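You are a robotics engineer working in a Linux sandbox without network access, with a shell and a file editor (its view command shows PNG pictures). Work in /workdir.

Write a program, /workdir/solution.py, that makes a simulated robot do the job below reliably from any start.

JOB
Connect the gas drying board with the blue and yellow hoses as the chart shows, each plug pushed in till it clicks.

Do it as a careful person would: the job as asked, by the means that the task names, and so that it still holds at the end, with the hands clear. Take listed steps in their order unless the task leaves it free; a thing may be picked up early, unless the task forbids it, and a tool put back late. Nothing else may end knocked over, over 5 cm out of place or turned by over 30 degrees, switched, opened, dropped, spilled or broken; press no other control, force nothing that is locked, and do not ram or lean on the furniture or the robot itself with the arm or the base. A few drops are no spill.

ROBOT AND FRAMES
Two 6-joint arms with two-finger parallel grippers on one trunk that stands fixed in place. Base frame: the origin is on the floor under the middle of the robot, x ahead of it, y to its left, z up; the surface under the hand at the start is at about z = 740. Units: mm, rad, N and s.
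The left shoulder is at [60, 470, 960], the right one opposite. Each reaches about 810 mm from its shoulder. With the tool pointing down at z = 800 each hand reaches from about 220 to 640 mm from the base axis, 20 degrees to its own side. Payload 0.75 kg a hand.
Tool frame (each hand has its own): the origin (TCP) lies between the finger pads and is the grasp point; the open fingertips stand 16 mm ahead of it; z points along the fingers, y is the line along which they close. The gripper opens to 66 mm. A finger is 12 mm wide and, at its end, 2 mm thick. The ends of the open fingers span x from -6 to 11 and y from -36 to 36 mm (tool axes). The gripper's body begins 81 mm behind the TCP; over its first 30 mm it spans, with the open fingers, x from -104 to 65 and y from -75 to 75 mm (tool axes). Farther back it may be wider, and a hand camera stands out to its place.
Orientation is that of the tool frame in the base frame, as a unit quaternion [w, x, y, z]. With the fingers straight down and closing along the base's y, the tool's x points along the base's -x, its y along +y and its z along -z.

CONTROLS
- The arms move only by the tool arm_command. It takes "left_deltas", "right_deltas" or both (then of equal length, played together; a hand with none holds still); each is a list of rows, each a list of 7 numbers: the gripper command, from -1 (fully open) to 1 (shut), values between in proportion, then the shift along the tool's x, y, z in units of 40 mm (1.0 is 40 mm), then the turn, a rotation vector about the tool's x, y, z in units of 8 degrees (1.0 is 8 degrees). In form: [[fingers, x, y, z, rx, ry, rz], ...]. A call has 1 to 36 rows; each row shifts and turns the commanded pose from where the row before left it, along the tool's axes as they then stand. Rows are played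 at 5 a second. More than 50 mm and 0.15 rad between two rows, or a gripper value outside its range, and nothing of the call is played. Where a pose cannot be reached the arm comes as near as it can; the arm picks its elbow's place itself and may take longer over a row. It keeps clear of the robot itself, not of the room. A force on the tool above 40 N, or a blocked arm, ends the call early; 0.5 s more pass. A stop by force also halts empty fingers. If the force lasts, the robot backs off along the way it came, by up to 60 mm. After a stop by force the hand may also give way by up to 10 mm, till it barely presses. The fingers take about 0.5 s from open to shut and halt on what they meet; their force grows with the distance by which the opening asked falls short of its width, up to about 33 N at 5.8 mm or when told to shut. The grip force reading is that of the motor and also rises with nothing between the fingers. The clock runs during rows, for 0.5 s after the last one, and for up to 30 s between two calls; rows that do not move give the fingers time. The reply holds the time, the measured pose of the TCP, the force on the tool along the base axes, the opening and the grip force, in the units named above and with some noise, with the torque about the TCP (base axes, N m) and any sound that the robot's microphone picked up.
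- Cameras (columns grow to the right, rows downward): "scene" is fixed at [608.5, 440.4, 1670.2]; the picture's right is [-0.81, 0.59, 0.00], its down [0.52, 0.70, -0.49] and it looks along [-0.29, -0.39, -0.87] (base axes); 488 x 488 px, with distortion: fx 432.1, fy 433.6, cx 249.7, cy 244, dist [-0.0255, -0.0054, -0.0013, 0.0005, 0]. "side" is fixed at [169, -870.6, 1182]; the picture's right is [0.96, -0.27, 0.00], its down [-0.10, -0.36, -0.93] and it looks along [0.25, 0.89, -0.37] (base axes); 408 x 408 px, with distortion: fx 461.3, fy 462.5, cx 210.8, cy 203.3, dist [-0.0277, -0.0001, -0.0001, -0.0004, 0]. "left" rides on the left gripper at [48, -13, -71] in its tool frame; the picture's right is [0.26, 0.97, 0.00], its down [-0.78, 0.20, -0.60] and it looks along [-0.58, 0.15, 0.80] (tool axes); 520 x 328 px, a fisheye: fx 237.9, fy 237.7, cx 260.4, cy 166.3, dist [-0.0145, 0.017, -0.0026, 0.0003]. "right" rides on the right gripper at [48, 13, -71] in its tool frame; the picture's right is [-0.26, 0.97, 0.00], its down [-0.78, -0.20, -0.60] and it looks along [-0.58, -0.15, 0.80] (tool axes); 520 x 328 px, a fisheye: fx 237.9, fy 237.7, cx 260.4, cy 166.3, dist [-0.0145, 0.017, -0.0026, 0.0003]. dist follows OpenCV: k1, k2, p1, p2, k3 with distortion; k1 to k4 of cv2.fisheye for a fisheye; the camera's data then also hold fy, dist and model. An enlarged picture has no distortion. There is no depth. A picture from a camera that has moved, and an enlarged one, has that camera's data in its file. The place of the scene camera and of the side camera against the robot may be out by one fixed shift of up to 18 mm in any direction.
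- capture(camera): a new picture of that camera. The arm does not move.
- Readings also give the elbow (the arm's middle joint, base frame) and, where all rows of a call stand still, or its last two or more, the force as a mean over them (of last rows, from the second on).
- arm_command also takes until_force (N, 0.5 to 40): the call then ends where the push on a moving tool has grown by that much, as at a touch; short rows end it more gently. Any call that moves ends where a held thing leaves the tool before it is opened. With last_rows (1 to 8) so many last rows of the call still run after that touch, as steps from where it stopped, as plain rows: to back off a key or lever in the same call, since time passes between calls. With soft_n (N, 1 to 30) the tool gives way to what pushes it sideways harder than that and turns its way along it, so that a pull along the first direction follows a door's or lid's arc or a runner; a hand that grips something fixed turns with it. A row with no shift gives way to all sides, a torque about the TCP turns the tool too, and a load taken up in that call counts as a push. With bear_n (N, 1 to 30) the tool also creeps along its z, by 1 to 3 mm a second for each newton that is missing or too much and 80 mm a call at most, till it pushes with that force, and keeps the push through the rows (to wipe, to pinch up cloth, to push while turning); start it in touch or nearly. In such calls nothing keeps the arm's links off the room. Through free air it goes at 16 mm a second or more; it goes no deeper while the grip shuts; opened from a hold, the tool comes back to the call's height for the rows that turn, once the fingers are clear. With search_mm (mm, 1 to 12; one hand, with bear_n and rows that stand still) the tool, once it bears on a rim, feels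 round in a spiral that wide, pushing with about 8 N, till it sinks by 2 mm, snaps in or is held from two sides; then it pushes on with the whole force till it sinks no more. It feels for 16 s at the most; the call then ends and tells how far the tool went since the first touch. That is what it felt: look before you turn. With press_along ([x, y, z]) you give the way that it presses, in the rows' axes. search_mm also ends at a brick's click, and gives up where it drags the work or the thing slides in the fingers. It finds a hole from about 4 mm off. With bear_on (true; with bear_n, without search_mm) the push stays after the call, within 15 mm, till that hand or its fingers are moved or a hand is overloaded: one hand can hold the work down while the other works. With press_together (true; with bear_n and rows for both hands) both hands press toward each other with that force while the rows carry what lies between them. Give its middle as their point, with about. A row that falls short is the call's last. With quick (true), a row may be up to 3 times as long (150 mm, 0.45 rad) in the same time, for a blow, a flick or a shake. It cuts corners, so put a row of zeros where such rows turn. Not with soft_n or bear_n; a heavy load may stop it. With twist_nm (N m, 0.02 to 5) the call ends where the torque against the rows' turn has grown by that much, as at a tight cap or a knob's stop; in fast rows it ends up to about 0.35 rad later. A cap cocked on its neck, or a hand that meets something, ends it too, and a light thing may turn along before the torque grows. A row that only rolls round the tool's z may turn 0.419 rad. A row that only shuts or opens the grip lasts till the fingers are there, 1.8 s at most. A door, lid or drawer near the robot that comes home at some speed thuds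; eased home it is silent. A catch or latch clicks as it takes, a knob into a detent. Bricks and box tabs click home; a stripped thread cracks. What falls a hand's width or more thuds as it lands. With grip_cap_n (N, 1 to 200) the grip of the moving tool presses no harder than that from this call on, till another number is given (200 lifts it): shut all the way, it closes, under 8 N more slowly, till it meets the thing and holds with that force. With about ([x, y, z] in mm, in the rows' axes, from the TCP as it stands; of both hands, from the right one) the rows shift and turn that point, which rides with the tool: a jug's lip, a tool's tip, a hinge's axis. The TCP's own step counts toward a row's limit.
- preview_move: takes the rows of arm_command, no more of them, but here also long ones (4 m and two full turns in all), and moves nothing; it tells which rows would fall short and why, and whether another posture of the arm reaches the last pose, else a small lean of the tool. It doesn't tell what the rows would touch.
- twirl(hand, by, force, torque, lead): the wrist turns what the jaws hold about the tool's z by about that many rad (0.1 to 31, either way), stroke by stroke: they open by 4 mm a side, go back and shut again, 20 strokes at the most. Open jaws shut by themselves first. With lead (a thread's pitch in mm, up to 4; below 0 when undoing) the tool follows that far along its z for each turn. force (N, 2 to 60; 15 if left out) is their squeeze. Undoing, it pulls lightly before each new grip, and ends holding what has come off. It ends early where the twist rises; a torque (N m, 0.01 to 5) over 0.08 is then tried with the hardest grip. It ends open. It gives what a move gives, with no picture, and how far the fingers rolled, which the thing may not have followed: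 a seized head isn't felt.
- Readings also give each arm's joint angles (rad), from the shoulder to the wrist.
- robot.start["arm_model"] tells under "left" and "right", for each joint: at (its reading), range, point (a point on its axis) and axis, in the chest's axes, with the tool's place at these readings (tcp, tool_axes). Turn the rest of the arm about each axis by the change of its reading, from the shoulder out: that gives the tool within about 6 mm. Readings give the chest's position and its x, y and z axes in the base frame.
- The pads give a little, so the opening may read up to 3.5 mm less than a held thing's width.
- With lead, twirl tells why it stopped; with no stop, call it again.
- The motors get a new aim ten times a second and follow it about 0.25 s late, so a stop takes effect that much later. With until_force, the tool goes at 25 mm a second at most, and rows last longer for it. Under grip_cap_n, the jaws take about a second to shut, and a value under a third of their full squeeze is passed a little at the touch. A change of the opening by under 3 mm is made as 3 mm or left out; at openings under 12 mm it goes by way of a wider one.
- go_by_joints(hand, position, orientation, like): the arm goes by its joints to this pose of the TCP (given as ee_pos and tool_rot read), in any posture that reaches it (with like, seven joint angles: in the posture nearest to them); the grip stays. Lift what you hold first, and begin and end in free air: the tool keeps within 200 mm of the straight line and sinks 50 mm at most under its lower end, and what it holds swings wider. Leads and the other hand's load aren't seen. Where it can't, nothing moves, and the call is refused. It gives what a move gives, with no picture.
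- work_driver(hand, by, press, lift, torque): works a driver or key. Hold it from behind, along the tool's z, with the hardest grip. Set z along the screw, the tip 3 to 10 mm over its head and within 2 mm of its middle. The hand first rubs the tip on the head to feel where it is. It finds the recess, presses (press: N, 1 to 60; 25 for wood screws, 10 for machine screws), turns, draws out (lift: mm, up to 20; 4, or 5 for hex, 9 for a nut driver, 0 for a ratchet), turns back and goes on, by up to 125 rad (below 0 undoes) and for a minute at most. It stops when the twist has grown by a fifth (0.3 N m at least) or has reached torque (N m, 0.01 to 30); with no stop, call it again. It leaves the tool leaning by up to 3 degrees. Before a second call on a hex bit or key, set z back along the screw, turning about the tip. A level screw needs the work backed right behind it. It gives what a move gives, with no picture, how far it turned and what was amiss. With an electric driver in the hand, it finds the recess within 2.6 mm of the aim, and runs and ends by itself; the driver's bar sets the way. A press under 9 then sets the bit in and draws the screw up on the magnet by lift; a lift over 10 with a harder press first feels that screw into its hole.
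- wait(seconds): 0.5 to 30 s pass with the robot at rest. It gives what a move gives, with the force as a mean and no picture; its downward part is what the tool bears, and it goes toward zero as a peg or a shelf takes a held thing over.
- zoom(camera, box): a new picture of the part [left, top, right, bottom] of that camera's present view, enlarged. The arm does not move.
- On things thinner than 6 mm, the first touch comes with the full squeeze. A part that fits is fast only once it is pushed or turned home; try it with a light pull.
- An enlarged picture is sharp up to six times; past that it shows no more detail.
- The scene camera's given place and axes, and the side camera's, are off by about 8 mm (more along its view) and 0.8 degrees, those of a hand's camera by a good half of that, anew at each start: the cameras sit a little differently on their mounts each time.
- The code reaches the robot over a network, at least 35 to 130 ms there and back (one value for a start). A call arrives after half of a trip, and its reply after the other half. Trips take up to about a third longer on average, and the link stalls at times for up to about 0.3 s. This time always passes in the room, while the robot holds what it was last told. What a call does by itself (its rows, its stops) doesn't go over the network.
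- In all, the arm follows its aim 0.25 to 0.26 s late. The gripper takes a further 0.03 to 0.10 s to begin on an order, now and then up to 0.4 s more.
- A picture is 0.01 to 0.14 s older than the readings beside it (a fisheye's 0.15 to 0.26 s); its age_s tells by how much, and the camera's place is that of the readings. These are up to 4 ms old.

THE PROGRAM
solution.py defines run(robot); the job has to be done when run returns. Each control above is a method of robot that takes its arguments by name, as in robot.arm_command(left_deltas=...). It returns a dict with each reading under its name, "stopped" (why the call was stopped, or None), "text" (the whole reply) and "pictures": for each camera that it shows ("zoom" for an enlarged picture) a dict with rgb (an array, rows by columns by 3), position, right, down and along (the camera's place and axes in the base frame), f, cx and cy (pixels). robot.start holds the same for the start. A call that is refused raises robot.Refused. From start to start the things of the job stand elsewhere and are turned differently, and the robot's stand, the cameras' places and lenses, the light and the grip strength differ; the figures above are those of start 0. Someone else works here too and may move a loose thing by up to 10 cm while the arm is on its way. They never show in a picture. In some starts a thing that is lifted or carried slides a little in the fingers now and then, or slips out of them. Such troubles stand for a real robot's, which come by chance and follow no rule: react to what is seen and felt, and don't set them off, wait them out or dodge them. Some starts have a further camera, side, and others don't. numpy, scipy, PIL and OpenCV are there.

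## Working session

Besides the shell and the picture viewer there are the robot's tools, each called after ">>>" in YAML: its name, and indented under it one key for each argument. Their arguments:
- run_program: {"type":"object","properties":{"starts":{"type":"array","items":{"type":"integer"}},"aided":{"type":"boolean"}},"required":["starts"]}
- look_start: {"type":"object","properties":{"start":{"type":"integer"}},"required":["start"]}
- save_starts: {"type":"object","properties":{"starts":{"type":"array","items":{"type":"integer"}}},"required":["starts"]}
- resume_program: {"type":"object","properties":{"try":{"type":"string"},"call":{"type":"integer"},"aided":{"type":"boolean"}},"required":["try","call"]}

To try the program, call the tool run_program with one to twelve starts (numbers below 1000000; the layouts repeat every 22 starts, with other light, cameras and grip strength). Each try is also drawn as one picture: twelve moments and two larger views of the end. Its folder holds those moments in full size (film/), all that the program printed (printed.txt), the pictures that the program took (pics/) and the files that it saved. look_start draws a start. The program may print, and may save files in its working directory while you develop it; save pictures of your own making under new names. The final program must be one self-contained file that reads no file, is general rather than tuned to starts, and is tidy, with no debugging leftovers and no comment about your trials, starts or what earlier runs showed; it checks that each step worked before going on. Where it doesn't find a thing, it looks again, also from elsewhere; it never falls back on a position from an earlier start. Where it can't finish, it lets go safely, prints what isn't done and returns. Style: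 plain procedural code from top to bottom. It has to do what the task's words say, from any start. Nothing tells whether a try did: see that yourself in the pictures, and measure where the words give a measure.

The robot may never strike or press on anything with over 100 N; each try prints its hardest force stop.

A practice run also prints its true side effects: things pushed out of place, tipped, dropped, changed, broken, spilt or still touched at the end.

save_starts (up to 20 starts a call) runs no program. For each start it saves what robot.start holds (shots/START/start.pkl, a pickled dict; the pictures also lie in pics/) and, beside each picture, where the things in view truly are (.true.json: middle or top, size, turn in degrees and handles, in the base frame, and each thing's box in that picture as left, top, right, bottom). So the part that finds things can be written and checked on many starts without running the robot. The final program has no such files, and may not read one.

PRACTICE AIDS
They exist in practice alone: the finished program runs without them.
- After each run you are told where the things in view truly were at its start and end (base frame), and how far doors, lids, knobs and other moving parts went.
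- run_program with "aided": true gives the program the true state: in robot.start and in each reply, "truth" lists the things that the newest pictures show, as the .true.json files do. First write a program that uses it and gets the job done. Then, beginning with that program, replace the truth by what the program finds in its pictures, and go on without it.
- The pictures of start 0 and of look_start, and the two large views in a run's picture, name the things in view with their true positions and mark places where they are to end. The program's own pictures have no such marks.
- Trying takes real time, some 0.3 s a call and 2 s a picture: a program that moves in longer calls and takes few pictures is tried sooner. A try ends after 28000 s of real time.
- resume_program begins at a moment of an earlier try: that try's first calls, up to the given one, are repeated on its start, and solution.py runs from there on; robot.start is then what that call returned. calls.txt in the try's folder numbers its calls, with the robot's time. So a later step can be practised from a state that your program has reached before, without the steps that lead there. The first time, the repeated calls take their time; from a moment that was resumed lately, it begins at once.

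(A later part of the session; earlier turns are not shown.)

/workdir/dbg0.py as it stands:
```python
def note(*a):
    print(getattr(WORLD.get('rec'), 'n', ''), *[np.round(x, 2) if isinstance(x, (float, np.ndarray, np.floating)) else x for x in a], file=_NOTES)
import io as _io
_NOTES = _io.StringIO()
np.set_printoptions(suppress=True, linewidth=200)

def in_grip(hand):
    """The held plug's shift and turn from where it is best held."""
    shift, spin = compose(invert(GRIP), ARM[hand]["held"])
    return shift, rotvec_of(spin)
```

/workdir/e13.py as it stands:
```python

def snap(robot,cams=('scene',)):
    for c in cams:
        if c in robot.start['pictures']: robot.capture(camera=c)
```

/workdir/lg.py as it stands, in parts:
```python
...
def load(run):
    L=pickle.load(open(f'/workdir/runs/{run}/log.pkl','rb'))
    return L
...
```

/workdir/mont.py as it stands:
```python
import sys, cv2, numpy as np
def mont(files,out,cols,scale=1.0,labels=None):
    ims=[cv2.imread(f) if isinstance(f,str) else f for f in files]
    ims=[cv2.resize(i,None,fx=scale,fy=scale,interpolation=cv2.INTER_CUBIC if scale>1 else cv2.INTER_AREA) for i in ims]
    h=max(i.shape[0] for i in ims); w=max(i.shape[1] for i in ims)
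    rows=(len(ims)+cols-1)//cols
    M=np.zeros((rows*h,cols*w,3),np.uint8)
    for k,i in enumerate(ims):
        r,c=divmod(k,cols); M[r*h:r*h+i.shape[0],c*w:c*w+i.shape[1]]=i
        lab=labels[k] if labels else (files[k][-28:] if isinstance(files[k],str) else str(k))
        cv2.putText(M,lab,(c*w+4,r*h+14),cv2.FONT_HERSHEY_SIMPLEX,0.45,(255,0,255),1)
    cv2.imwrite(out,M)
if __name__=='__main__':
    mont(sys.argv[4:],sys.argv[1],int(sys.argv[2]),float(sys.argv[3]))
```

>>> run_program:
  starts: [139,140,141,142,143,144,145,146,147,148,149,150]

```text
start 139: the program ran to its end; ended at 1028 s after 535 calls; force stops 0; side effects: none; picture: runs/040_start139/film.png
truly, at the start (base frame, mm): blue gas hose middle [307.0, 450.0, 743.0]; blue hose plug middle [254.0, 365.0, 747.0], turned -16.0 degrees; blue hose plug middle [293.0, 354.0, 747.0], turned -19.0 degrees; blue gas hose middle [332.0, -249.0, 745.0]; blue hose plug middle [276.0, -165.0, 747.0], turned 22.0 degrees; blue hose plug middle [312.0, -157.0, 747.0], turned 24.0 degrees; blue gas hose middle [469.0, 487.0, 743.0]; blue hose plug middle [444.0, 392.0, 747.0], turned 172.0 degrees; blue hose plug middle [484.0, 390.0, 747.0], turned 1.0 degrees; blue gas hose middle [475.0, -238.0, 743.0]; blue hose plug middle [439.0, -147.0, 747.0], turned 13.0 degrees; blue hose plug middle [478.0, -140.0, 747.0], turned -173.0 degrees; blue gas hose middle [615.0, 493.0, 743.0]; blue hose plug middle [590.0, 397.0, 747.0], turned 172.0 degrees; blue hose plug middle [630.0, 395.0, 747.0], turned 2.0 degrees; yellow gas hose middle [410.0, 489.0, 745.0]
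truly, at the end (base frame, mm): blue gas hose middle [429.0, 242.0, 858.0]; blue hose plug middle [395.0, 281.0, 800.0], turned 29.0 degrees; blue hose plug middle [392.0, 191.0, 800.0], turned -180.0 degrees; blue gas hose middle [427.0, 19.0, 856.0]; blue hose plug middle [387.0, 67.0, 800.0], turned -124.0 degrees; blue hose plug middle [384.0, 11.0, 800.0], turned -7.0 degrees; blue gas hose middle [510.0, 135.0, 874.0]; blue hose plug middle [483.0, 208.0, 855.0], turned 170.0 degrees; blue hose plug middle [476.0, 42.0, 855.0], turned -6.0 degrees; blue gas hose middle [470.0, 75.0, 871.0]; blue hose plug middle [388.0, 101.0, 800.0], turned 160.0 degrees; blue hose plug middle [474.0, 8.0, 855.0], turned 1.0 degrees; blue gas hose middle [454.0, 227.0, 845.0]; blue hose plug middle [484.0, 242.0, 855.0], turned -180.0 degrees; blue hose plug middle [391.0, 157.0, 801.0], turned 21.0 degrees; yellow gas hose middle [439.0, 173.0, 855.0]

start 140: the program ran to its end; ended at 1095 s after 594 calls; force stops 0; side effects: none; picture: runs/040_start140/film.png
truly, at the start (base frame, mm): blue gas hose middle [321.0, 451.0, 743.0]; blue hose plug middle [322.0, 352.0, 747.0], turned -172.0 degrees; blue hose plug middle [361.0, 361.0, 747.0], turned 17.0 degrees; blue gas hose middle [326.0, -253.0, 743.0]; blue hose plug middle [311.0, -156.0, 747.0], turned 0.0 degrees; blue hose plug middle [351.0, -158.0, 747.0], turned 174.0 degrees; blue gas hose middle [505.0, 430.0, 743.0]; blue hose plug middle [489.0, 333.0, 747.0], turned 178.0 degrees; blue hose plug middle [529.0, 335.0, 747.0], turned 7.0 degrees; blue gas hose middle [488.0, -283.0, 745.0]; blue hose plug middle [493.0, -184.0, 747.0], turned 168.0 degrees; blue hose plug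 middle [532.0, -196.0, 747.0], turned 165.0 degrees; blue gas hose middle [673.0, 418.0, 743.0]; blue hose plug middle [656.0, 322.0, 747.0], turned 177.0 degrees; blue hose plug middle [696.0, 323.0, 747.0], turned 6.0 degrees; yellow gas hose middle [423.0, 418.0, 743.0]
truly, at the end (base frame, mm): blue gas hose middle [504.0, 145.0, 857.0]; blue hose plug middle [415.0, 121.0, 800.0], turned 42.0 degrees; blue hose plug middle [515.0, 198.0, 855.0], turned -170.0 degrees; blue gas hose middle [441.0, -2.0, 874.0]; blue hose plug middle [403.0, 31.0, 800.0], turned 154.0 degrees; blue hose plug middle [396.0, -24.0, 800.0], turned -9.0 degrees; blue gas hose middle [525.0, 89.0, 866.0]; blue hose plug middle [511.0, 164.0, 855.0], turned 152.0 degrees; blue hose plug middle [490.0, -1.0, 855.0], turned -13.0 degrees; blue gas hose middle [468.0, -11.0, 858.0]; blue hose plug middle [485.0, -34.0, 855.0], turned -8.0 degrees; blue hose plug middle [407.0, 65.0, 800.0], turned -170.0 degrees; blue gas hose middle [463.0, 199.0, 847.0]; blue hose plug middle [419.0, 154.0, 800.0], turned -173.0 degrees; blue hose plug middle [430.0, 244.0, 800.0], turned -16.0 degrees; yellow gas hose middle [467.0, 121.0, 850.0]

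start 141: the program ran to its end; ended at 1461 s after 817 calls; force stops 10, the hardest at 43 N; side effects: none; picture: runs/040_start141/film.png
truly, at the start (base frame, mm): blue gas hose middle [308.0, 336.0, 743.0]; blue hose plug middle [261.0, 249.0, 747.0], turned 159.0 degrees; blue hose plug middle [299.0, 238.0, 747.0], turned -8.0 degrees; blue gas hose middle [316.0, -364.0, 743.0]; blue hose plug middle [260.0, -284.0, 747.0], turned 26.0 degrees; blue hose plug middle [297.0, -268.0, 747.0], turned -160.0 degrees; blue gas hose middle [445.0, 356.0, 743.0]; blue hose plug middle [450.0, 258.0, 747.0], turned -170.0 degrees; blue hose plug middle [489.0, 268.0, 747.0], turned 19.0 degrees; blue gas hose middle [477.0, -383.0, 743.0]; blue hose plug middle [463.0, -286.0, 747.0], turned -1.0 degrees; blue hose plug middle [503.0, -289.0, 747.0], turned 173.0 degrees; blue gas hose middle [542.0, 329.0, 743.0]; blue hose plug middle [562.0, 233.0, 747.0], turned -161.0 degrees; blue hose plug middle [599.0, 249.0, 747.0], turned 28.0 degrees; yellow gas hose middle [371.0, 359.0, 755.0]
truly, at the end (base frame, mm): blue gas hose middle [353.0, 150.0, 831.0]; blue hose plug middle [390.0, 207.0, 747.0], turned 42.0 degrees; blue hose plug middle [269.0, 155.0, 801.0], turned -1.0 degrees; blue gas hose middle [372.0, -71.0, 870.0]; blue hose plug middle [321.0, -52.0, 800.0], turned 166.0 degrees; blue hose plug middle [335.0, -106.0, 801.0], turned 18.0 degrees; blue gas hose middle [425.0, 49.0, 877.0]; blue hose plug middle [373.0, 111.0, 855.0], turned -176.0 degrees; blue hose plug middle [414.0, -50.0, 855.0], turned -6.0 degrees; blue gas hose middle [375.0, -43.0, 846.0]; blue hose plug middle [422.0, -83.0, 855.0], turned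 15.0 degrees; blue hose plug middle [313.0, -19.0, 800.0], turned -155.0 degrees; blue gas hose middle [346.0, 121.0, 856.0]; blue hose plug middle [365.0, 144.0, 855.0], turned -171.0 degrees; blue hose plug middle [299.0, 36.0, 800.0], turned -9.0 degrees; yellow gas hose middle [322.0, 64.0, 857.0]
Not done: the blue hose from AIR A to METER IN.

start 142: the program ran to its end; ended at 947 s after 524 calls; force stops 0; side effects: none; picture: runs/040_start142/film.png
truly, at the start (base frame, mm): blue gas hose middle [247.0, 330.0, 743.0]; blue hose plug middle [278.0, 237.0, 747.0], turned -150.0 degrees; blue hose plug middle [313.0, 257.0, 747.0], turned -151.0 degrees; blue gas hose middle [319.0, -402.0, 743.0]; blue hose plug middle [277.0, -313.0, 747.0], turned 16.0 degrees; blue hose plug middle [316.0, -303.0, 747.0], turned -170.0 degrees; blue gas hose middle [494.0, 323.0, 743.0]; blue hose plug middle [457.0, 232.0, 747.0], turned 164.0 degrees; blue hose plug middle [496.0, 225.0, 747.0], turned -6.0 degrees; blue gas hose middle [480.0, -400.0, 743.0]; blue hose plug middle [436.0, -313.0, 747.0], turned 18.0 degrees; blue hose plug middle [474.0, -302.0, 747.0], turned -168.0 degrees; blue gas hose middle [604.0, 336.0, 743.0]; blue hose plug middle [564.0, 247.0, 747.0], turned 163.0 degrees; blue hose plug middle [603.0, 238.0, 747.0], turned -8.0 degrees; yellow gas hose middle [372.0, 333.0, 743.0]
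truly, at the end (base frame, mm): blue gas hose middle [406.0, 107.0, 867.0]; blue hose plug middle [362.0, 59.0, 800.0], turned 25.0 degrees; blue hose plug middle [359.0, 149.0, 800.0], turned 172.0 degrees; blue gas hose middle [411.0, -94.0, 873.0]; blue hose plug middle [368.0, -65.0, 801.0], turned 154.0 degrees; blue hose plug middle [369.0, -121.0, 800.0], turned 3.0 degrees; blue gas hose middle [491.0, 13.0, 878.0]; blue hose plug middle [451.0, 84.0, 855.0], turned 176.0 degrees; blue hose plug middle [458.0, -82.0, 855.0], turned -22.0 degrees; blue gas hose middle [440.0, -96.0, 858.0]; blue hose plug middle [459.0, -116.0, 855.0], turned 6.0 degrees; blue hose plug middle [366.0, -31.0, 800.0], turned -151.0 degrees; blue gas hose middle [432.0, 97.0, 858.0]; blue hose plug middle [450.0, 118.0, 855.0], turned -180.0 degrees; blue hose plug middle [364.0, 25.0, 801.0], turned -10.0 degrees; yellow gas hose middle [377.0, 35.0, 835.0]

start 143: the program ran to its end; ended at 994 s after 531 calls; force stops 1, the hardest at 43 N; side effects: none; picture: runs/040_start143/film.png
truly, at the start (base frame, mm): blue gas hose middle [304.0, 407.0, 743.0]; blue hose plug middle [311.0, 309.0, 747.0], turned -169.0 degrees; blue hose plug middle [350.0, 320.0, 747.0], turned 21.0 degrees; blue gas hose middle [375.0, -263.0, 743.0]; blue hose plug middle [318.0, -184.0, 747.0], turned 27.0 degrees; blue hose plug middle [354.0, -167.0, 747.0], turned -159.0 degrees; blue gas hose middle [554.0, 382.0, 743.0]; blue hose plug middle [498.0, 301.0, 747.0], turned 152.0 degrees; blue hose plug middle [534.0, 286.0, 747.0], turned -19.0 degrees; blue gas hose middle [539.0, -344.0, 743.0]; blue hose plug middle [518.0, -248.0, 747.0], turned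 3.0 degrees; blue hose plug middle [559.0, -248.0, 747.0], turned 177.0 degrees; blue gas hose middle [630.0, 386.0, 743.0]; blue hose plug middle [613.0, 289.0, 747.0], turned 177.0 degrees; blue hose plug middle [653.0, 290.0, 747.0], turned 6.0 degrees; yellow gas hose middle [424.0, 407.0, 743.0]
truly, at the end (base frame, mm): blue gas hose middle [528.0, 65.0, 872.0]; blue hose plug middle [446.0, 40.0, 800.0], turned 23.0 degrees; blue hose plug middle [533.0, 131.0, 855.0], turned 179.0 degrees; blue gas hose middle [489.0, -79.0, 874.0]; blue hose plug middle [448.0, -50.0, 800.0], turned 154.0 degrees; blue hose plug middle [448.0, -106.0, 800.0], turned -10.0 degrees; blue gas hose middle [564.0, 24.0, 870.0]; blue hose plug middle [534.0, 97.0, 855.0], turned 161.0 degrees; blue hose plug middle [538.0, -69.0, 855.0], turned 4.0 degrees; blue gas hose middle [483.0, -70.0, 837.0]; blue hose plug middle [538.0, -103.0, 855.0], turned 19.0 degrees; blue hose plug middle [447.0, -15.0, 800.0], turned 180.0 degrees; blue gas hose middle [476.0, 152.0, 835.0]; blue hose plug middle [443.0, 164.0, 800.0], turned -165.0 degrees; blue hose plug middle [445.0, 74.0, 800.0], turned 5.0 degrees; yellow gas hose middle [510.0, 99.0, 890.0]

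start 144: the program ran to its end; ended at 954 s after 523 calls; force stops 0; side effects: none; picture: runs/040_start144/film.png
truly, at the start (base frame, mm): blue gas hose middle [327.0, 285.0, 743.0]; blue hose plug middle [315.0, 188.0, 747.0], turned 180.0 degrees; blue hose plug middle [355.0, 191.0, 747.0], turned 9.0 degrees; blue gas hose middle [348.0, -348.0, 743.0]; blue hose plug middle [303.0, -260.0, 747.0], turned -169.0 degrees; blue hose plug middle [347.0, -249.0, 747.0], turned -174.0 degrees; blue gas hose middle [525.0, 324.0, 745.0]; blue hose plug middle [502.0, 229.0, 747.0], turned -11.0 degrees; blue hose plug middle [539.0, 228.0, 747.0], turned -3.0 degrees; blue gas hose middle [465.0, -354.0, 743.0]; blue hose plug middle [507.0, -265.0, 747.0], turned -34.0 degrees; blue hose plug middle [539.0, -289.0, 747.0], turned 140.0 degrees; blue gas hose middle [664.0, 342.0, 743.0]; blue hose plug middle [603.0, 265.0, 747.0], turned 148.0 degrees; blue hose plug middle [638.0, 247.0, 747.0], turned -23.0 degrees; yellow gas hose middle [484.0, 303.0, 743.0]
truly, at the end (base frame, mm): blue gas hose middle [519.0, 13.0, 878.0]; blue hose plug middle [435.0, -8.0, 800.0], turned 11.0 degrees; blue hose plug middle [528.0, 78.0, 855.0], turned 177.0 degrees; blue gas hose middle [473.0, -124.0, 873.0]; blue hose plug middle [432.0, -98.0, 801.0], turned 163.0 degrees; blue hose plug middle [429.0, -154.0, 800.0], turned -1.0 degrees; blue gas hose middle [559.0, -29.0, 877.0]; blue hose plug middle [526.0, 44.0, 855.0], turned -176.0 degrees; blue hose plug middle [521.0, -122.0, 855.0], turned -21.0 degrees; blue gas hose middle [500.0, -135.0, 861.0]; blue hose plug middle [519.0, -156.0, 855.0], turned -2.0 degrees; blue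 hose plug middle [433.0, -64.0, 800.0], turned -172.0 degrees; blue gas hose middle [473.0, 102.0, 833.0]; blue hose plug middle [439.0, 116.0, 800.0], turned -166.0 degrees; blue hose plug middle [436.0, 26.0, 800.0], turned -11.0 degrees; yellow gas hose middle [516.0, 45.0, 872.0]

start 145: the program ran to its end; ended at 1096 s after 604 calls; force stops 0; side effects: none; picture: runs/040_start145/film.png
truly, at the start (base frame, mm): blue gas hose middle [337.0, 502.0, 743.0]; blue hose plug middle [304.0, 409.0, 747.0], turned 168.0 degrees; blue hose plug middle [344.0, 404.0, 747.0], turned -3.0 degrees; blue gas hose middle [325.0, -237.0, 743.0]; blue hose plug middle [309.0, -140.0, 747.0], turned 1.0 degrees; blue hose plug middle [349.0, -142.0, 747.0], turned 175.0 degrees; blue gas hose middle [529.0, 477.0, 743.0]; blue hose plug middle [491.0, 386.0, 747.0], turned 165.0 degrees; blue hose plug middle [531.0, 379.0, 747.0], turned -6.0 degrees; blue gas hose middle [563.0, -249.0, 743.0]; blue hose plug middle [536.0, -154.0, 747.0], turned 7.0 degrees; blue hose plug middle [576.0, -151.0, 747.0], turned -179.0 degrees; blue gas hose middle [627.0, 456.0, 743.0]; blue hose plug middle [574.0, 373.0, 747.0], turned 155.0 degrees; blue hose plug middle [612.0, 359.0, 747.0], turned -16.0 degrees; yellow gas hose middle [455.0, 465.0, 743.0]
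truly, at the end (base frame, mm): blue gas hose middle [480.0, 181.0, 875.0]; blue hose plug middle [499.0, 254.0, 855.0], turned 21.0 degrees; blue hose plug middle [419.0, 156.0, 800.0], turned -174.0 degrees; blue gas hose middle [473.0, 41.0, 873.0]; blue hose plug middle [429.0, 66.0, 800.0], turned 166.0 degrees; blue hose plug middle [434.0, 11.0, 800.0], turned 6.0 degrees; blue gas hose middle [540.0, 152.0, 873.0]; blue hose plug middle [503.0, 220.0, 855.0], turned 177.0 degrees; blue hose plug middle [520.0, 55.0, 855.0], turned 6.0 degrees; blue gas hose middle [507.0, 51.0, 860.0]; blue hose plug middle [524.0, 21.0, 855.0], turned 14.0 degrees; blue hose plug middle [425.0, 100.0, 800.0], turned -135.0 degrees; blue gas hose middle [449.0, 246.0, 844.0]; blue hose plug middle [415.0, 190.0, 800.0], turned -173.0 degrees; blue hose plug middle [406.0, 279.0, 800.0], turned 4.0 degrees; yellow gas hose middle [471.0, 169.0, 851.0]

start 146: the program ran to its end; ended at 958 s after 526 calls; force stops 1, the hardest at 40 N; side effects: none; picture: runs/040_start146/film.png
truly, at the start (base frame, mm): blue gas hose middle [345.0, 280.0, 743.0]; blue hose plug middle [361.0, 183.0, 747.0], turned -160.0 degrees; blue hose plug middle [399.0, 198.0, 747.0], turned 34.0 degrees; blue gas hose middle [351.0, -347.0, 743.0]; blue hose plug middle [352.0, -249.0, 747.0], turned -9.0 degrees; blue hose plug middle [391.0, -257.0, 747.0], turned 165.0 degrees; blue gas hose middle [567.0, 314.0, 743.0]; blue hose plug middle [549.0, 218.0, 747.0], turned 177.0 degrees; blue hose plug middle [589.0, 219.0, 747.0], turned 6.0 degrees; blue gas hose middle [598.0, -399.0, 743.0]; blue hose plug middle [591.0, -301.0, 747.0], turned -4.0 degrees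; blue hose plug middle [631.0, -307.0, 747.0], turned 170.0 degrees; blue gas hose middle [682.0, 308.0, 743.0]; blue hose plug middle [696.0, 211.0, 747.0], turned -165.0 degrees; blue hose plug middle [734.0, 224.0, 747.0], turned 24.0 degrees; yellow gas hose middle [477.0, 352.0, 743.0]
truly, at the end (base frame, mm): blue gas hose middle [607.0, -27.0, 895.0]; blue hose plug middle [558.0, -115.0, 855.0], turned 14.0 degrees; blue hose plug middle [567.0, 51.0, 855.0], turned -175.0 degrees; blue gas hose middle [549.0, -83.0, 884.0]; blue hose plug middle [471.0, -55.0, 800.0], turned 135.0 degrees; blue hose plug middle [556.0, -149.0, 855.0], turned -1.0 degrees; blue gas hose middle [544.0, 65.0, 860.0]; blue hose plug middle [569.0, 84.0, 855.0], turned 176.0 degrees; blue hose plug middle [474.0, 1.0, 800.0], turned -14.0 degrees; blue gas hose middle [506.0, -150.0, 848.0]; blue hose plug middle [466.0, -145.0, 800.0], turned -5.0 degrees; blue hose plug middle [469.0, -89.0, 800.0], turned 172.0 degrees; blue gas hose middle [515.0, 110.0, 839.0]; blue hose plug middle [481.0, 125.0, 800.0], turned -165.0 degrees; blue hose plug middle [476.0, 35.0, 800.0], turned -5.0 degrees; yellow gas hose middle [558.0, 65.0, 866.0]

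start 147: the program ran to its end; ended at 933 s after 507 calls; force stops 0; side effects: none; picture: runs/040_start147/film.png
truly, at the start (base frame, mm): blue gas hose middle [385.0, 312.0, 743.0]; blue hose plug middle [375.0, 214.0, 747.0], turned -179.0 degrees; blue hose plug middle [415.0, 218.0, 747.0], turned 11.0 degrees; blue gas hose middle [425.0, -395.0, 743.0]; blue hose plug middle [382.0, -307.0, 747.0], turned 17.0 degrees; blue hose plug middle [420.0, -297.0, 747.0], turned -169.0 degrees; blue gas hose middle [539.0, 353.0, 743.0]; blue hose plug middle [547.0, 255.0, 747.0], turned -168.0 degrees; blue hose plug middle [586.0, 266.0, 747.0], turned 21.0 degrees; blue gas hose middle [595.0, -402.0, 743.0]; blue hose plug middle [554.0, -313.0, 747.0], turned 16.0 degrees; blue hose plug middle [593.0, -304.0, 747.0], turned -170.0 degrees; blue gas hose middle [679.0, 340.0, 743.0]; blue hose plug middle [642.0, 249.0, 747.0], turned 165.0 degrees; blue hose plug middle [681.0, 242.0, 747.0], turned -6.0 degrees; yellow gas hose middle [475.0, 314.0, 743.0]
truly, at the end (base frame, mm): blue gas hose middle [599.0, 5.0, 893.0]; blue hose plug middle [567.0, -90.0, 855.0], turned 28.0 degrees; blue hose plug middle [548.0, 74.0, 855.0], turned -161.0 degrees; blue gas hose middle [553.0, -62.0, 883.0]; blue hose plug middle [472.0, -46.0, 800.0], turned 143.0 degrees; blue hose plug middle [571.0, -125.0, 855.0], turned 7.0 degrees; blue gas hose middle [523.0, 84.0, 860.0]; blue hose plug middle [544.0, 108.0, 855.0], turned -175.0 degrees; blue hose plug middle [465.0, 9.0, 800.0], turned -8.0 degrees; blue gas hose middle [523.0, -135.0, 844.0]; blue hose plug middle [481.0, -136.0, 800.0], turned 10.0 degrees; blue hose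 plug middle [475.0, -80.0, 800.0], turned 177.0 degrees; blue gas hose middle [489.0, 124.0, 841.0]; blue hose plug middle [451.0, 133.0, 800.0], turned -161.0 degrees; blue hose plug middle [461.0, 43.0, 800.0], turned -2.0 degrees; yellow gas hose middle [537.0, 87.0, 866.0]

start 148: the program ran to its end; ended at 923 s after 481 calls; force stops 0; side effects: none; picture: runs/040_start148/film.png
truly, at the start (base frame, mm): blue gas hose middle [312.0, 290.0, 743.0]; blue hose plug middle [259.0, 208.0, 747.0], turned 154.0 degrees; blue hose plug middle [297.0, 193.0, 747.0], turned -16.0 degrees; blue gas hose middle [277.0, -361.0, 744.0]; blue hose plug middle [267.0, -263.0, 747.0], turned -3.0 degrees; blue hose plug middle [290.0, -268.0, 747.0], turned 2.0 degrees; blue gas hose middle [450.0, 330.0, 745.0]; blue hose plug middle [448.0, 233.0, 747.0], turned -171.0 degrees; blue hose plug middle [483.0, 238.0, 747.0], turned -169.0 degrees; blue gas hose middle [502.0, -348.0, 743.0]; blue hose plug middle [468.0, -256.0, 747.0], turned 12.0 degrees; blue hose plug middle [508.0, -250.0, 747.0], turned -175.0 degrees; blue gas hose middle [588.0, 362.0, 743.0]; blue hose plug middle [545.0, 274.0, 747.0], turned 161.0 degrees; blue hose plug middle [584.0, 264.0, 747.0], turned -10.0 degrees; yellow gas hose middle [401.0, 339.0, 744.0]
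truly, at the end (base frame, mm): blue gas hose middle [432.0, 80.0, 869.0]; blue hose plug middle [391.0, 38.0, 800.0], turned -10.0 degrees; blue hose plug middle [386.0, 128.0, 800.0], turned 169.0 degrees; blue gas hose middle [442.0, -142.0, 849.0]; blue hose plug middle [399.0, -142.0, 800.0], turned 3.0 degrees; blue hose plug middle [397.0, -86.0, 800.0], turned -148.0 degrees; blue gas hose middle [510.0, -8.0, 868.0]; blue hose plug middle [479.0, 63.0, 855.0], turned 166.0 degrees; blue hose plug middle [487.0, -102.0, 855.0], turned -3.0 degrees; blue gas hose middle [459.0, -119.0, 858.0]; blue hose plug middle [489.0, -136.0, 855.0], turned 0.0 degrees; blue hose plug middle [395.0, -52.0, 800.0], turned -177.0 degrees; blue gas hose middle [456.0, 75.0, 860.0]; blue hose plug middle [478.0, 97.0, 856.0], turned -179.0 degrees; blue hose plug middle [392.0, 4.0, 800.0], turned -11.0 degrees; yellow gas hose middle [469.0, 77.0, 866.0]

start 149: the program ran to its end; ended at 1063 s after 559 calls; force stops 0; side effects: none; picture: runs/040_start149/film.png
truly, at the start (base frame, mm): blue gas hose middle [448.0, 497.0, 745.0]; blue hose plug middle [438.0, 399.0, 747.0], turned -174.0 degrees; blue hose plug middle [479.0, 404.0, 747.0], turned -171.0 degrees; blue gas hose middle [374.0, -267.0, 743.0]; blue hose plug middle [348.0, -173.0, 747.0], turned 5.0 degrees; blue hose plug middle [388.0, -169.0, 747.0], turned 6.0 degrees; blue gas hose middle [561.0, 437.0, 743.0]; blue hose plug middle [549.0, 339.0, 747.0], turned -180.0 degrees; blue hose plug middle [589.0, 343.0, 747.0], turned 10.0 degrees; blue gas hose middle [588.0, -270.0, 743.0]; blue hose plug middle [587.0, -172.0, 747.0], turned -8.0 degrees; blue hose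 plug middle [627.0, -180.0, 747.0], turned 165.0 degrees; blue gas hose middle [688.0, 443.0, 743.0]; blue hose plug middle [659.0, 349.0, 747.0], turned 170.0 degrees; blue hose plug middle [699.0, 345.0, 747.0], turned -1.0 degrees; yellow gas hose middle [475.0, 413.0, 743.0]
truly, at the end (base frame, mm): blue gas hose middle [566.0, 63.0, 863.0]; blue hose plug middle [570.0, 137.0, 855.0], turned 158.0 degrees; blue hose plug middle [524.0, -23.0, 855.0], turned 4.0 degrees; blue gas hose middle [526.0, 10.0, 872.0]; blue hose plug middle [453.0, 54.0, 800.0], turned 138.0 degrees; blue hose plug middle [515.0, -56.0, 855.0], turned 5.0 degrees; blue gas hose middle [545.0, 167.0, 848.0]; blue hose plug middle [579.0, 169.0, 855.0], turned 176.0 degrees; blue hose plug middle [469.0, 108.0, 800.0], turned 8.0 degrees; blue gas hose middle [466.0, -47.0, 844.0]; blue hose plug middle [428.0, -32.0, 800.0], turned -16.0 degrees; blue hose plug middle [444.0, 22.0, 800.0], turned 159.0 degrees; blue gas hose middle [529.0, 173.0, 851.0]; blue hose plug middle [478.0, 141.0, 800.0], turned -169.0 degrees; blue hose plug middle [502.0, 228.0, 800.0], turned -50.0 degrees; yellow gas hose middle [537.0, 106.0, 857.0]

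start 150: the program ran to its end; ended at 939 s after 507 calls; force stops 0; side effects: none; picture: runs/040_start150/film.png
truly, at the start (base frame, mm): blue gas hose middle [311.0, 341.0, 743.0]; blue hose plug middle [263.0, 255.0, 747.0], turned 158.0 degrees; blue hose plug middle [301.0, 243.0, 747.0], turned -13.0 degrees; blue gas hose middle [303.0, -371.0, 743.0]; blue hose plug middle [268.0, -279.0, 747.0], turned 12.0 degrees; blue hose plug middle [308.0, -273.0, 747.0], turned -174.0 degrees; blue gas hose middle [435.0, 369.0, 744.0]; blue hose plug middle [440.0, 273.0, 747.0], turned 12.0 degrees; blue hose plug middle [474.0, 277.0, 747.0], turned 13.0 degrees; blue gas hose middle [445.0, -363.0, 743.0]; blue hose plug middle [457.0, -263.0, 747.0], turned -12.0 degrees; blue hose plug middle [493.0, -281.0, 747.0], turned 163.0 degrees; blue gas hose middle [608.0, 339.0, 743.0]; blue hose plug middle [556.0, 256.0, 747.0], turned 155.0 degrees; blue hose plug middle [593.0, 242.0, 747.0], turned -16.0 degrees; yellow gas hose middle [383.0, 369.0, 744.0]
truly, at the end (base frame, mm): blue gas hose middle [388.0, 96.0, 868.0]; blue hose plug middle [350.0, 47.0, 800.0], turned -2.0 degrees; blue hose plug middle [338.0, 136.0, 800.0], turned -172.0 degrees; blue gas hose middle [413.0, -100.0, 874.0]; blue hose plug middle [368.0, -76.0, 800.0], turned 153.0 degrees; blue hose plug middle [375.0, -131.0, 800.0], turned 7.0 degrees; blue gas hose middle [480.0, 14.0, 876.0]; blue hose plug middle [437.0, 80.0, 855.0], turned -168.0 degrees; blue hose plug middle [460.0, -84.0, 855.0], turned -12.0 degrees; blue gas hose middle [421.0, -116.0, 845.0]; blue hose plug middle [464.0, -118.0, 855.0], turned 7.0 degrees; blue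 hose plug middle [363.0, -42.0, 800.0], turned -169.0 degrees; blue gas hose middle [416.0, 91.0, 858.0]; blue hose plug middle [432.0, 114.0, 855.0], turned -174.0 degrees; blue hose plug middle [355.0, 13.0, 800.0], turned -5.0 degrees; yellow gas hose middle [366.0, 22.0, 833.0]
```

```bash
cd /workdir; cp solution.py v/final040.py; ls runs/040_start141; head -5 runs/040_start141/calls.txt | cut -c1-300; for s in 141 143 146; do echo == $s; grep -n -i "stop\|block\|refus\|left the" runs/040_start$s/calls.txt | cut -c1-200; done
```

```text
calls.txt
film
film.png
pics
printed.txt
solution.py
1 0.8 s go_by_joints
2 1.6 s go_by_joints
3 5.2 s arm_command
4 7.5 s arm_command
5 7.6 s capture
== 141
== 143
== 146
```

View /workdir/runs/040_start141/film.png

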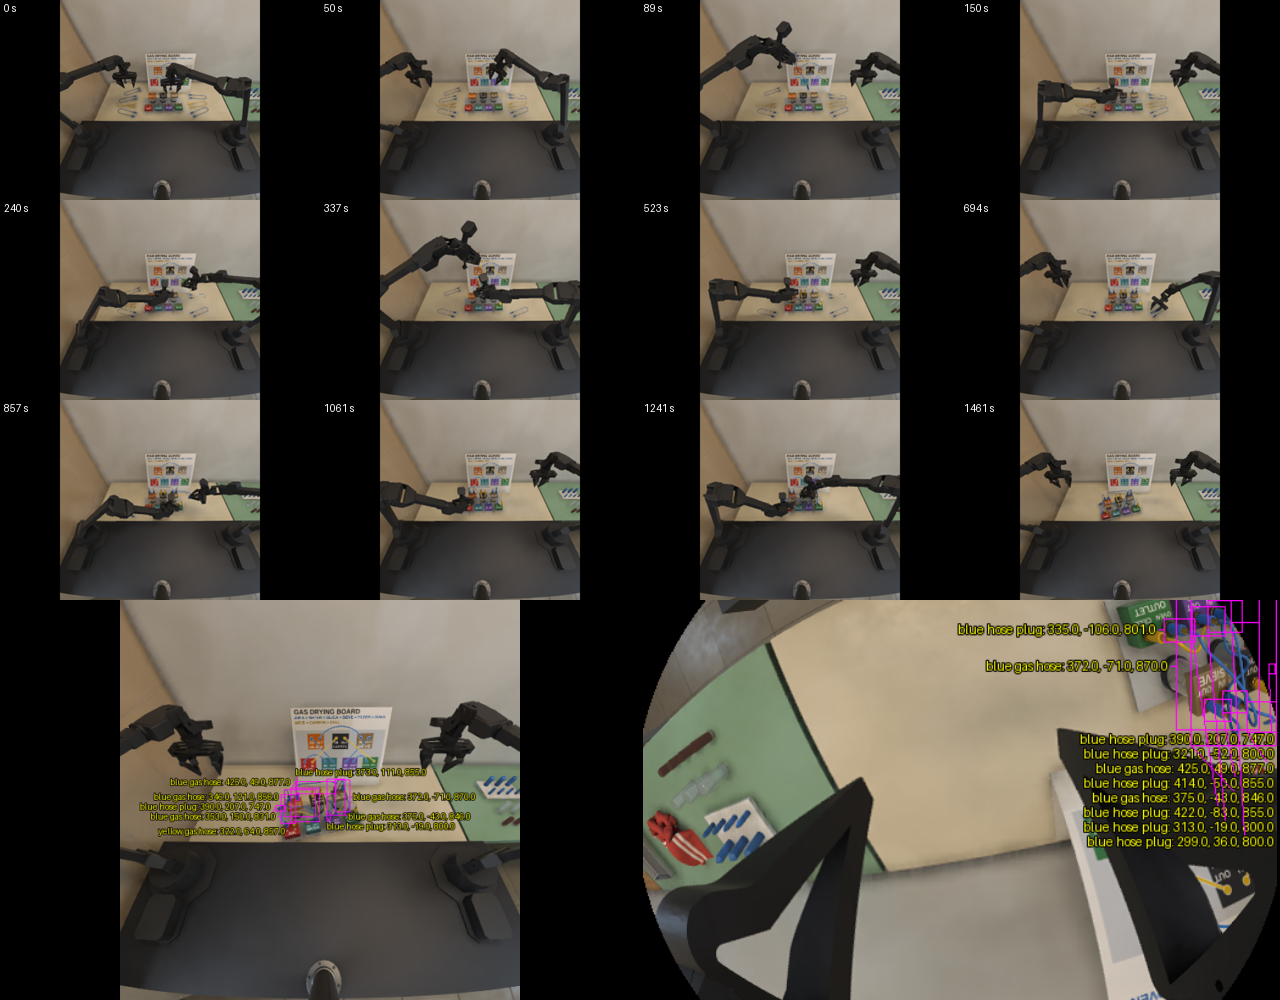

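```bash
cd /workdir; ./mk.sh e13.py; cat mk.sh; cat dbg.py | head -60
```

```text
#!/bin/sh
cd /workdir && cat src/*.py $1 dbg0.py dbg.py > solution.py && python -m pyflakes solution.py 2>/dev/null | grep -v "imported but" ; python -c "import ast;ast.parse(open('/workdir/solution.py').read())"

# ---- dev only: log every call; RESUME=(run, call) replays that run's log up to the call
import pickle as _pk, time as _tm, traceback as _tb
_run = run
def _dec(x):
    x = dict(x); x['pictures'] = {c: dict(p, rgb=cv2.imdecode(np.frombuffer(p['rgb'], np.uint8), 1)) for c, p in x.get('pictures', {}).items()}
    return x
class _Rec:
    def __init__(s, r):
        s._r = r; s.Refused = r.Refused; s.n = 0
        if globals().get('RESUME'):
            s.log = _pk.load(open(f'/workdir/runs/{RESUME[0]}/log.pkl', 'rb'))[:RESUME[1] + 1]; s.start = _dec(s.log[0][2])
        else:
            s.start = r.start; s.log = [('start', {}, s._strip(r.start))]
    def _strip(s, x):
        x = dict(x); x['pictures'] = {c: dict(p, rgb=cv2.imencode('.png', p['rgb'])[1].tobytes()) for c, p in x.get('pictures', {}).items()}
        return x
    def __getattr__(s, n):
        def f(**k):
            s.n += 1
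            if s.n < len(s.log):
                m, _, x = s.log[s.n]
                assert m == n, (s.n, m, n)
                if isinstance(x, tuple): raise s.Refused(x[1])
                return _dec(x)
            try: x = getattr(s._r, n)(**k)
            except s.Refused as e:
                s.log.append((n, k, ('refused', str(e)))); raise
            s.log.append((n, k, s._strip(x))); return x
        return f
def run(robot):
    r = WORLD['rec'] = _Rec(robot)
    try: _run(r)
    finally:
        _pk.dump(r.log, open('log.pkl', 'wb')); open('notes.txt', 'w').write(_NOTES.getvalue())
```

>>> run_program:
  starts: [141,143,146]

```text
start 141: the program ran to its end; ended at 945 s after 514 calls; force stops 0; side effects: none; picture: runs/041_start141/film.png
truly, at the start (base frame, mm): blue gas hose middle [308.0, 336.0, 743.0]; blue hose plug middle [261.0, 249.0, 747.0], turned 159.0 degrees; blue hose plug middle [299.0, 238.0, 747.0], turned -8.0 degrees; blue gas hose middle [316.0, -364.0, 743.0]; blue hose plug middle [260.0, -284.0, 747.0], turned 26.0 degrees; blue hose plug middle [297.0, -268.0, 747.0], turned -160.0 degrees; blue gas hose middle [445.0, 356.0, 743.0]; blue hose plug middle [450.0, 258.0, 747.0], turned -170.0 degrees; blue hose plug middle [489.0, 268.0, 747.0], turned 19.0 degrees; blue gas hose middle [477.0, -383.0, 743.0]; blue hose plug middle [463.0, -286.0, 747.0], turned -1.0 degrees; blue hose plug middle [503.0, -289.0, 747.0], turned 173.0 degrees; blue gas hose middle [542.0, 329.0, 743.0]; blue hose plug middle [562.0, 233.0, 747.0], turned -161.0 degrees; blue hose plug middle [599.0, 249.0, 747.0], turned 28.0 degrees; yellow gas hose middle [371.0, 359.0, 755.0]
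truly, at the end (base frame, mm): blue gas hose middle [394.0, 91.0, 868.0]; blue hose plug middle [352.0, 46.0, 800.0], turned -6.0 degrees; blue hose plug middle [348.0, 136.0, 800.0], turned -179.0 degrees; blue gas hose middle [399.0, -99.0, 873.0]; blue hose plug middle [357.0, -78.0, 800.0], turned 163.0 degrees; blue hose plug middle [358.0, -134.0, 800.0], turned 4.0 degrees; blue gas hose middle [478.0, -1.0, 876.0]; blue hose plug middle [441.0, 70.0, 855.0], turned 176.0 degrees; blue hose plug middle [447.0, -95.0, 855.0], turned -15.0 degrees; blue gas hose middle [422.0, -100.0, 855.0]; blue hose plug middle [448.0, -130.0, 855.0], turned 3.0 degrees; blue hose plug middle [355.0, -44.0, 800.0], turned -172.0 degrees; blue gas hose middle [422.0, 86.0, 858.0]; blue hose plug middle [440.0, 104.0, 855.0], turned -178.0 degrees; blue hose plug middle [353.0, 12.0, 800.0], turned -13.0 degrees; yellow gas hose middle [370.0, 26.0, 832.0]

start 143: the program ran to its end; ended at 973 s after 519 calls; force stops 0; side effects: none; picture: runs/041_start143/film.png
truly, at the start (base frame, mm): blue gas hose middle [304.0, 407.0, 743.0]; blue hose plug middle [311.0, 309.0, 747.0], turned -169.0 degrees; blue hose plug middle [350.0, 320.0, 747.0], turned 21.0 degrees; blue gas hose middle [375.0, -263.0, 743.0]; blue hose plug middle [318.0, -184.0, 747.0], turned 27.0 degrees; blue hose plug middle [354.0, -167.0, 747.0], turned -159.0 degrees; blue gas hose middle [554.0, 382.0, 743.0]; blue hose plug middle [498.0, 301.0, 747.0], turned 152.0 degrees; blue hose plug middle [534.0, 286.0, 747.0], turned -19.0 degrees; blue gas hose middle [539.0, -344.0, 743.0]; blue hose plug middle [518.0, -248.0, 747.0], turned 3.0 degrees; blue hose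 plug middle [559.0, -248.0, 747.0], turned 177.0 degrees; blue gas hose middle [630.0, 386.0, 743.0]; blue hose plug middle [613.0, 289.0, 747.0], turned 177.0 degrees; blue hose plug middle [653.0, 290.0, 747.0], turned 6.0 degrees; yellow gas hose middle [424.0, 407.0, 743.0]
truly, at the end (base frame, mm): blue gas hose middle [527.0, 66.0, 871.0]; blue hose plug middle [446.0, 40.0, 800.0], turned 29.0 degrees; blue hose plug middle [533.0, 131.0, 855.0], turned -179.0 degrees; blue gas hose middle [490.0, -74.0, 873.0]; blue hose plug middle [448.0, -50.0, 800.0], turned 157.0 degrees; blue hose plug middle [448.0, -106.0, 800.0], turned 0.0 degrees; blue gas hose middle [562.0, 24.0, 866.0]; blue hose plug middle [534.0, 97.0, 855.0], turned 176.0 degrees; blue hose plug middle [538.0, -69.0, 855.0], turned -11.0 degrees; blue gas hose middle [503.0, -58.0, 865.0]; blue hose plug middle [539.0, -103.0, 855.0], turned 2.0 degrees; blue hose plug middle [447.0, -16.0, 800.0], turned -167.0 degrees; blue gas hose middle [478.0, 144.0, 826.0]; blue hose plug middle [443.0, 164.0, 800.0], turned -177.0 degrees; blue hose plug middle [445.0, 74.0, 800.0], turned 14.0 degrees; yellow gas hose middle [517.0, 93.0, 868.0]

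start 146: the program ran to its end; ended at 945 s after 519 calls; force stops 0; side effects: none; picture: runs/041_start146/film.png
truly, at the start (base frame, mm): blue gas hose middle [345.0, 280.0, 743.0]; blue hose plug middle [361.0, 183.0, 747.0], turned -160.0 degrees; blue hose plug middle [399.0, 198.0, 747.0], turned 34.0 degrees; blue gas hose middle [351.0, -347.0, 743.0]; blue hose plug middle [352.0, -249.0, 747.0], turned -9.0 degrees; blue hose plug middle [391.0, -257.0, 747.0], turned 165.0 degrees; blue gas hose middle [567.0, 314.0, 743.0]; blue hose plug middle [549.0, 218.0, 747.0], turned 177.0 degrees; blue hose plug middle [589.0, 219.0, 747.0], turned 6.0 degrees; blue gas hose middle [598.0, -399.0, 743.0]; blue hose plug middle [591.0, -301.0, 747.0], turned -4.0 degrees; blue hose plug middle [631.0, -307.0, 747.0], turned 170.0 degrees; blue gas hose middle [682.0, 308.0, 743.0]; blue hose plug middle [696.0, 211.0, 747.0], turned -165.0 degrees; blue hose plug middle [734.0, 224.0, 747.0], turned 24.0 degrees; yellow gas hose middle [477.0, 352.0, 743.0]
truly, at the end (base frame, mm): blue gas hose middle [607.0, -29.0, 900.0]; blue hose plug middle [558.0, -115.0, 855.0], turned 9.0 degrees; blue hose plug middle [567.0, 51.0, 855.0], turned 173.0 degrees; blue gas hose middle [547.0, -84.0, 887.0]; blue hose plug middle [471.0, -55.0, 800.0], turned 152.0 degrees; blue hose plug middle [556.0, -149.0, 855.0], turned 0.0 degrees; blue gas hose middle [543.0, 66.0, 860.0]; blue hose plug middle [569.0, 84.0, 855.0], turned -174.0 degrees; blue hose plug middle [474.0, 1.0, 800.0], turned -17.0 degrees; blue gas hose middle [507.0, -150.0, 849.0]; blue hose plug middle [466.0, -145.0, 800.0], turned -15.0 degrees; blue hose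 plug middle [469.0, -89.0, 800.0], turned 176.0 degrees; blue gas hose middle [517.0, 110.0, 840.0]; blue hose plug middle [482.0, 125.0, 800.0], turned -167.0 degrees; blue hose plug middle [476.0, 35.0, 800.0], turned -7.0 degrees; yellow gas hose middle [559.0, 66.0, 867.0]
```

```bash
cd /workdir; ls runs/040_start141/pics | sed 's/\..*//' | uniq | awk -F_ '$1>=420' | xargs; cat runs/040_start141/pics/$(ls runs/040_start141/pics | grep json | tail -1) | tr -d ' \n' | cut -c1-600; echo; awk '$1>=425 && $1<=560 {printf "%s:%s%s ", $1, substr($4,1,1), ($2-p>2.5? "("int($2-p)")":""); } {p=$2}' runs/040_start141/calls.txt
```

```text
424_zoom 430_zoom 432_zoom 435_zoom 441_zoom 445_zoom 447_zoom 449_zoom 454_zoom 457_zoom 460_zoom 481_zoom 484_zoom 489_zoom 505_zoom 508_zoom 513_zoom 530_zoom 533_zoom 538_zoom 548_zoom 551_zoom 563_zoom 569_zoom 573_zoom 583_zoom 589_zoom 591_zoom 593_zoom 601_zoom 605_zoom 608_zoom 610_zoom 614_zoom 617_zoom 622_zoom 636_zoom 644_zoom 648_zoom 664_left 666_left 668_left 670_left 672_left 674_left 676_left 679_right 682_right 684_right 686_right 688_right 690_right 693_zoom 695_zoom 697_zoom 700_zoom 702_zoom 704_zoom 708_zoom 713_zoom 722_zoom 724_zoom 726_zoom 734_zoom 736_zoom 738_zoom 740_zoom 744_zoom 748_zoom 753_zoom 767_zoom 788_left 790_left 792_left 794_left 796_left 798_left 800_left 802_left 805_right 807_right 809_right 811_right 813_right 815_right 818_zoom 820_zoom 822_zoom 825_zoom 827_zoom 829_zoom 833_left 835_left 837_left 839_left 841_left 843_left 845_left 847_left 850_right 852_right 854_right 856_right 858_right 860_right 862_right 864_right 867_zoom 869_zoom 871_zoom 875_zoom 877_zoom 879_zoom
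{"position":[232.6,-73.2,1097.9],"right":[-0.3126,0.9427,0.1166],"down":[0.6519,0.1236,0.7482],"along":[0.6909,0.3099,-0.6532],"f":302.8,"cx":252.1,"cy":435.6,"age_s":0.212}

425:a 426:a(3) 427:a 428:a 429:a 430:z 431:a(2) 432:a 433:z 434:a 435:a 436:a 437:a 438:z 439:a 440:a 441:a 442:a(3) 443:a 444:a(3) 445:a 446:a(3) 447:a 448:a(3) 449:a 450:a(3) 451:a 452:a 453:z 454:a 455:a 456:z 457:a 458:a 459:a 460:a 461:z 462:a 463:a 464:a 465:a(3) 466:a 467:a(3) 468:a 469:a(3) 470:a 471:a(3) 472:a 473:a(3) 474:a 475:a 476:a 477:z 478:a 479:a 480:z 481:a 482:a 483:a 484:a 485:z 486:a 487:a 488:a 489:a(3) 490:a 491:a 492:a(7) 493:a 494:a 495:z 496:a 497:a 498:z 499:a 500:a 501:a 502:a 503:a 504:a 505:a 506:a 507:a(3) 508:a 509:z 510:a 511:a 512:a(4) 513:a(7) 514:a 515:z 516:a 517:a 518:a 519:z 520:a 521:a 522:a 523:a 524:a 525:a 526:a(3) 527:a 528:z 529:a 530:a 531:a(5) 532:a 533:a(3) 534:z 535:a(2) 536:z 537:a 538:z 539:a 540:a 541:a 542:a 543:a 544:a 545:a 546:z 547:a(8) 548:a(7) 549:a(3) 550:z 551:a(3) 552:z 553:a 554:z 555:a 556:a 557:a 558:z 559:a(5) 560:a 
```

```bash
cd /workdir; cat > pf.py <<'EOF'
"""pf.py out cols size run from to : montage of a run's pics by number"""
import sys,glob,cv2,json,numpy as np
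from mont import mont
out,cols,size,run,a,b=sys.argv[1:7]; size=int(size); ims=[];lab=[]
for f in sorted(glob.glob(f'runs/{run}/pics/*.png'),key=lambda f:int(f.split('/')[-1].split('_')[0])):
    n=int(f.split('/')[-1].split('_')[0])
    if int(a)<=n<=int(b):
        im=cv2.imread(f); im=cv2.resize(im,(size,int(size*im.shape[0]/im.shape[1])),interpolation=cv2.INTER_AREA)
        p=json.load(open(f[:-3]+'json'))['position']
        ims.append((255*(im/255.)**0.75).astype(np.uint8)); lab.append(f'{n} '+' '.join(str(int(x)) for x in p))
mont(ims,out,int(cols),1,lab)
EOF
python pf.py v/a.png 5 330 040_start141 441 583
```

```text
(no output)
```

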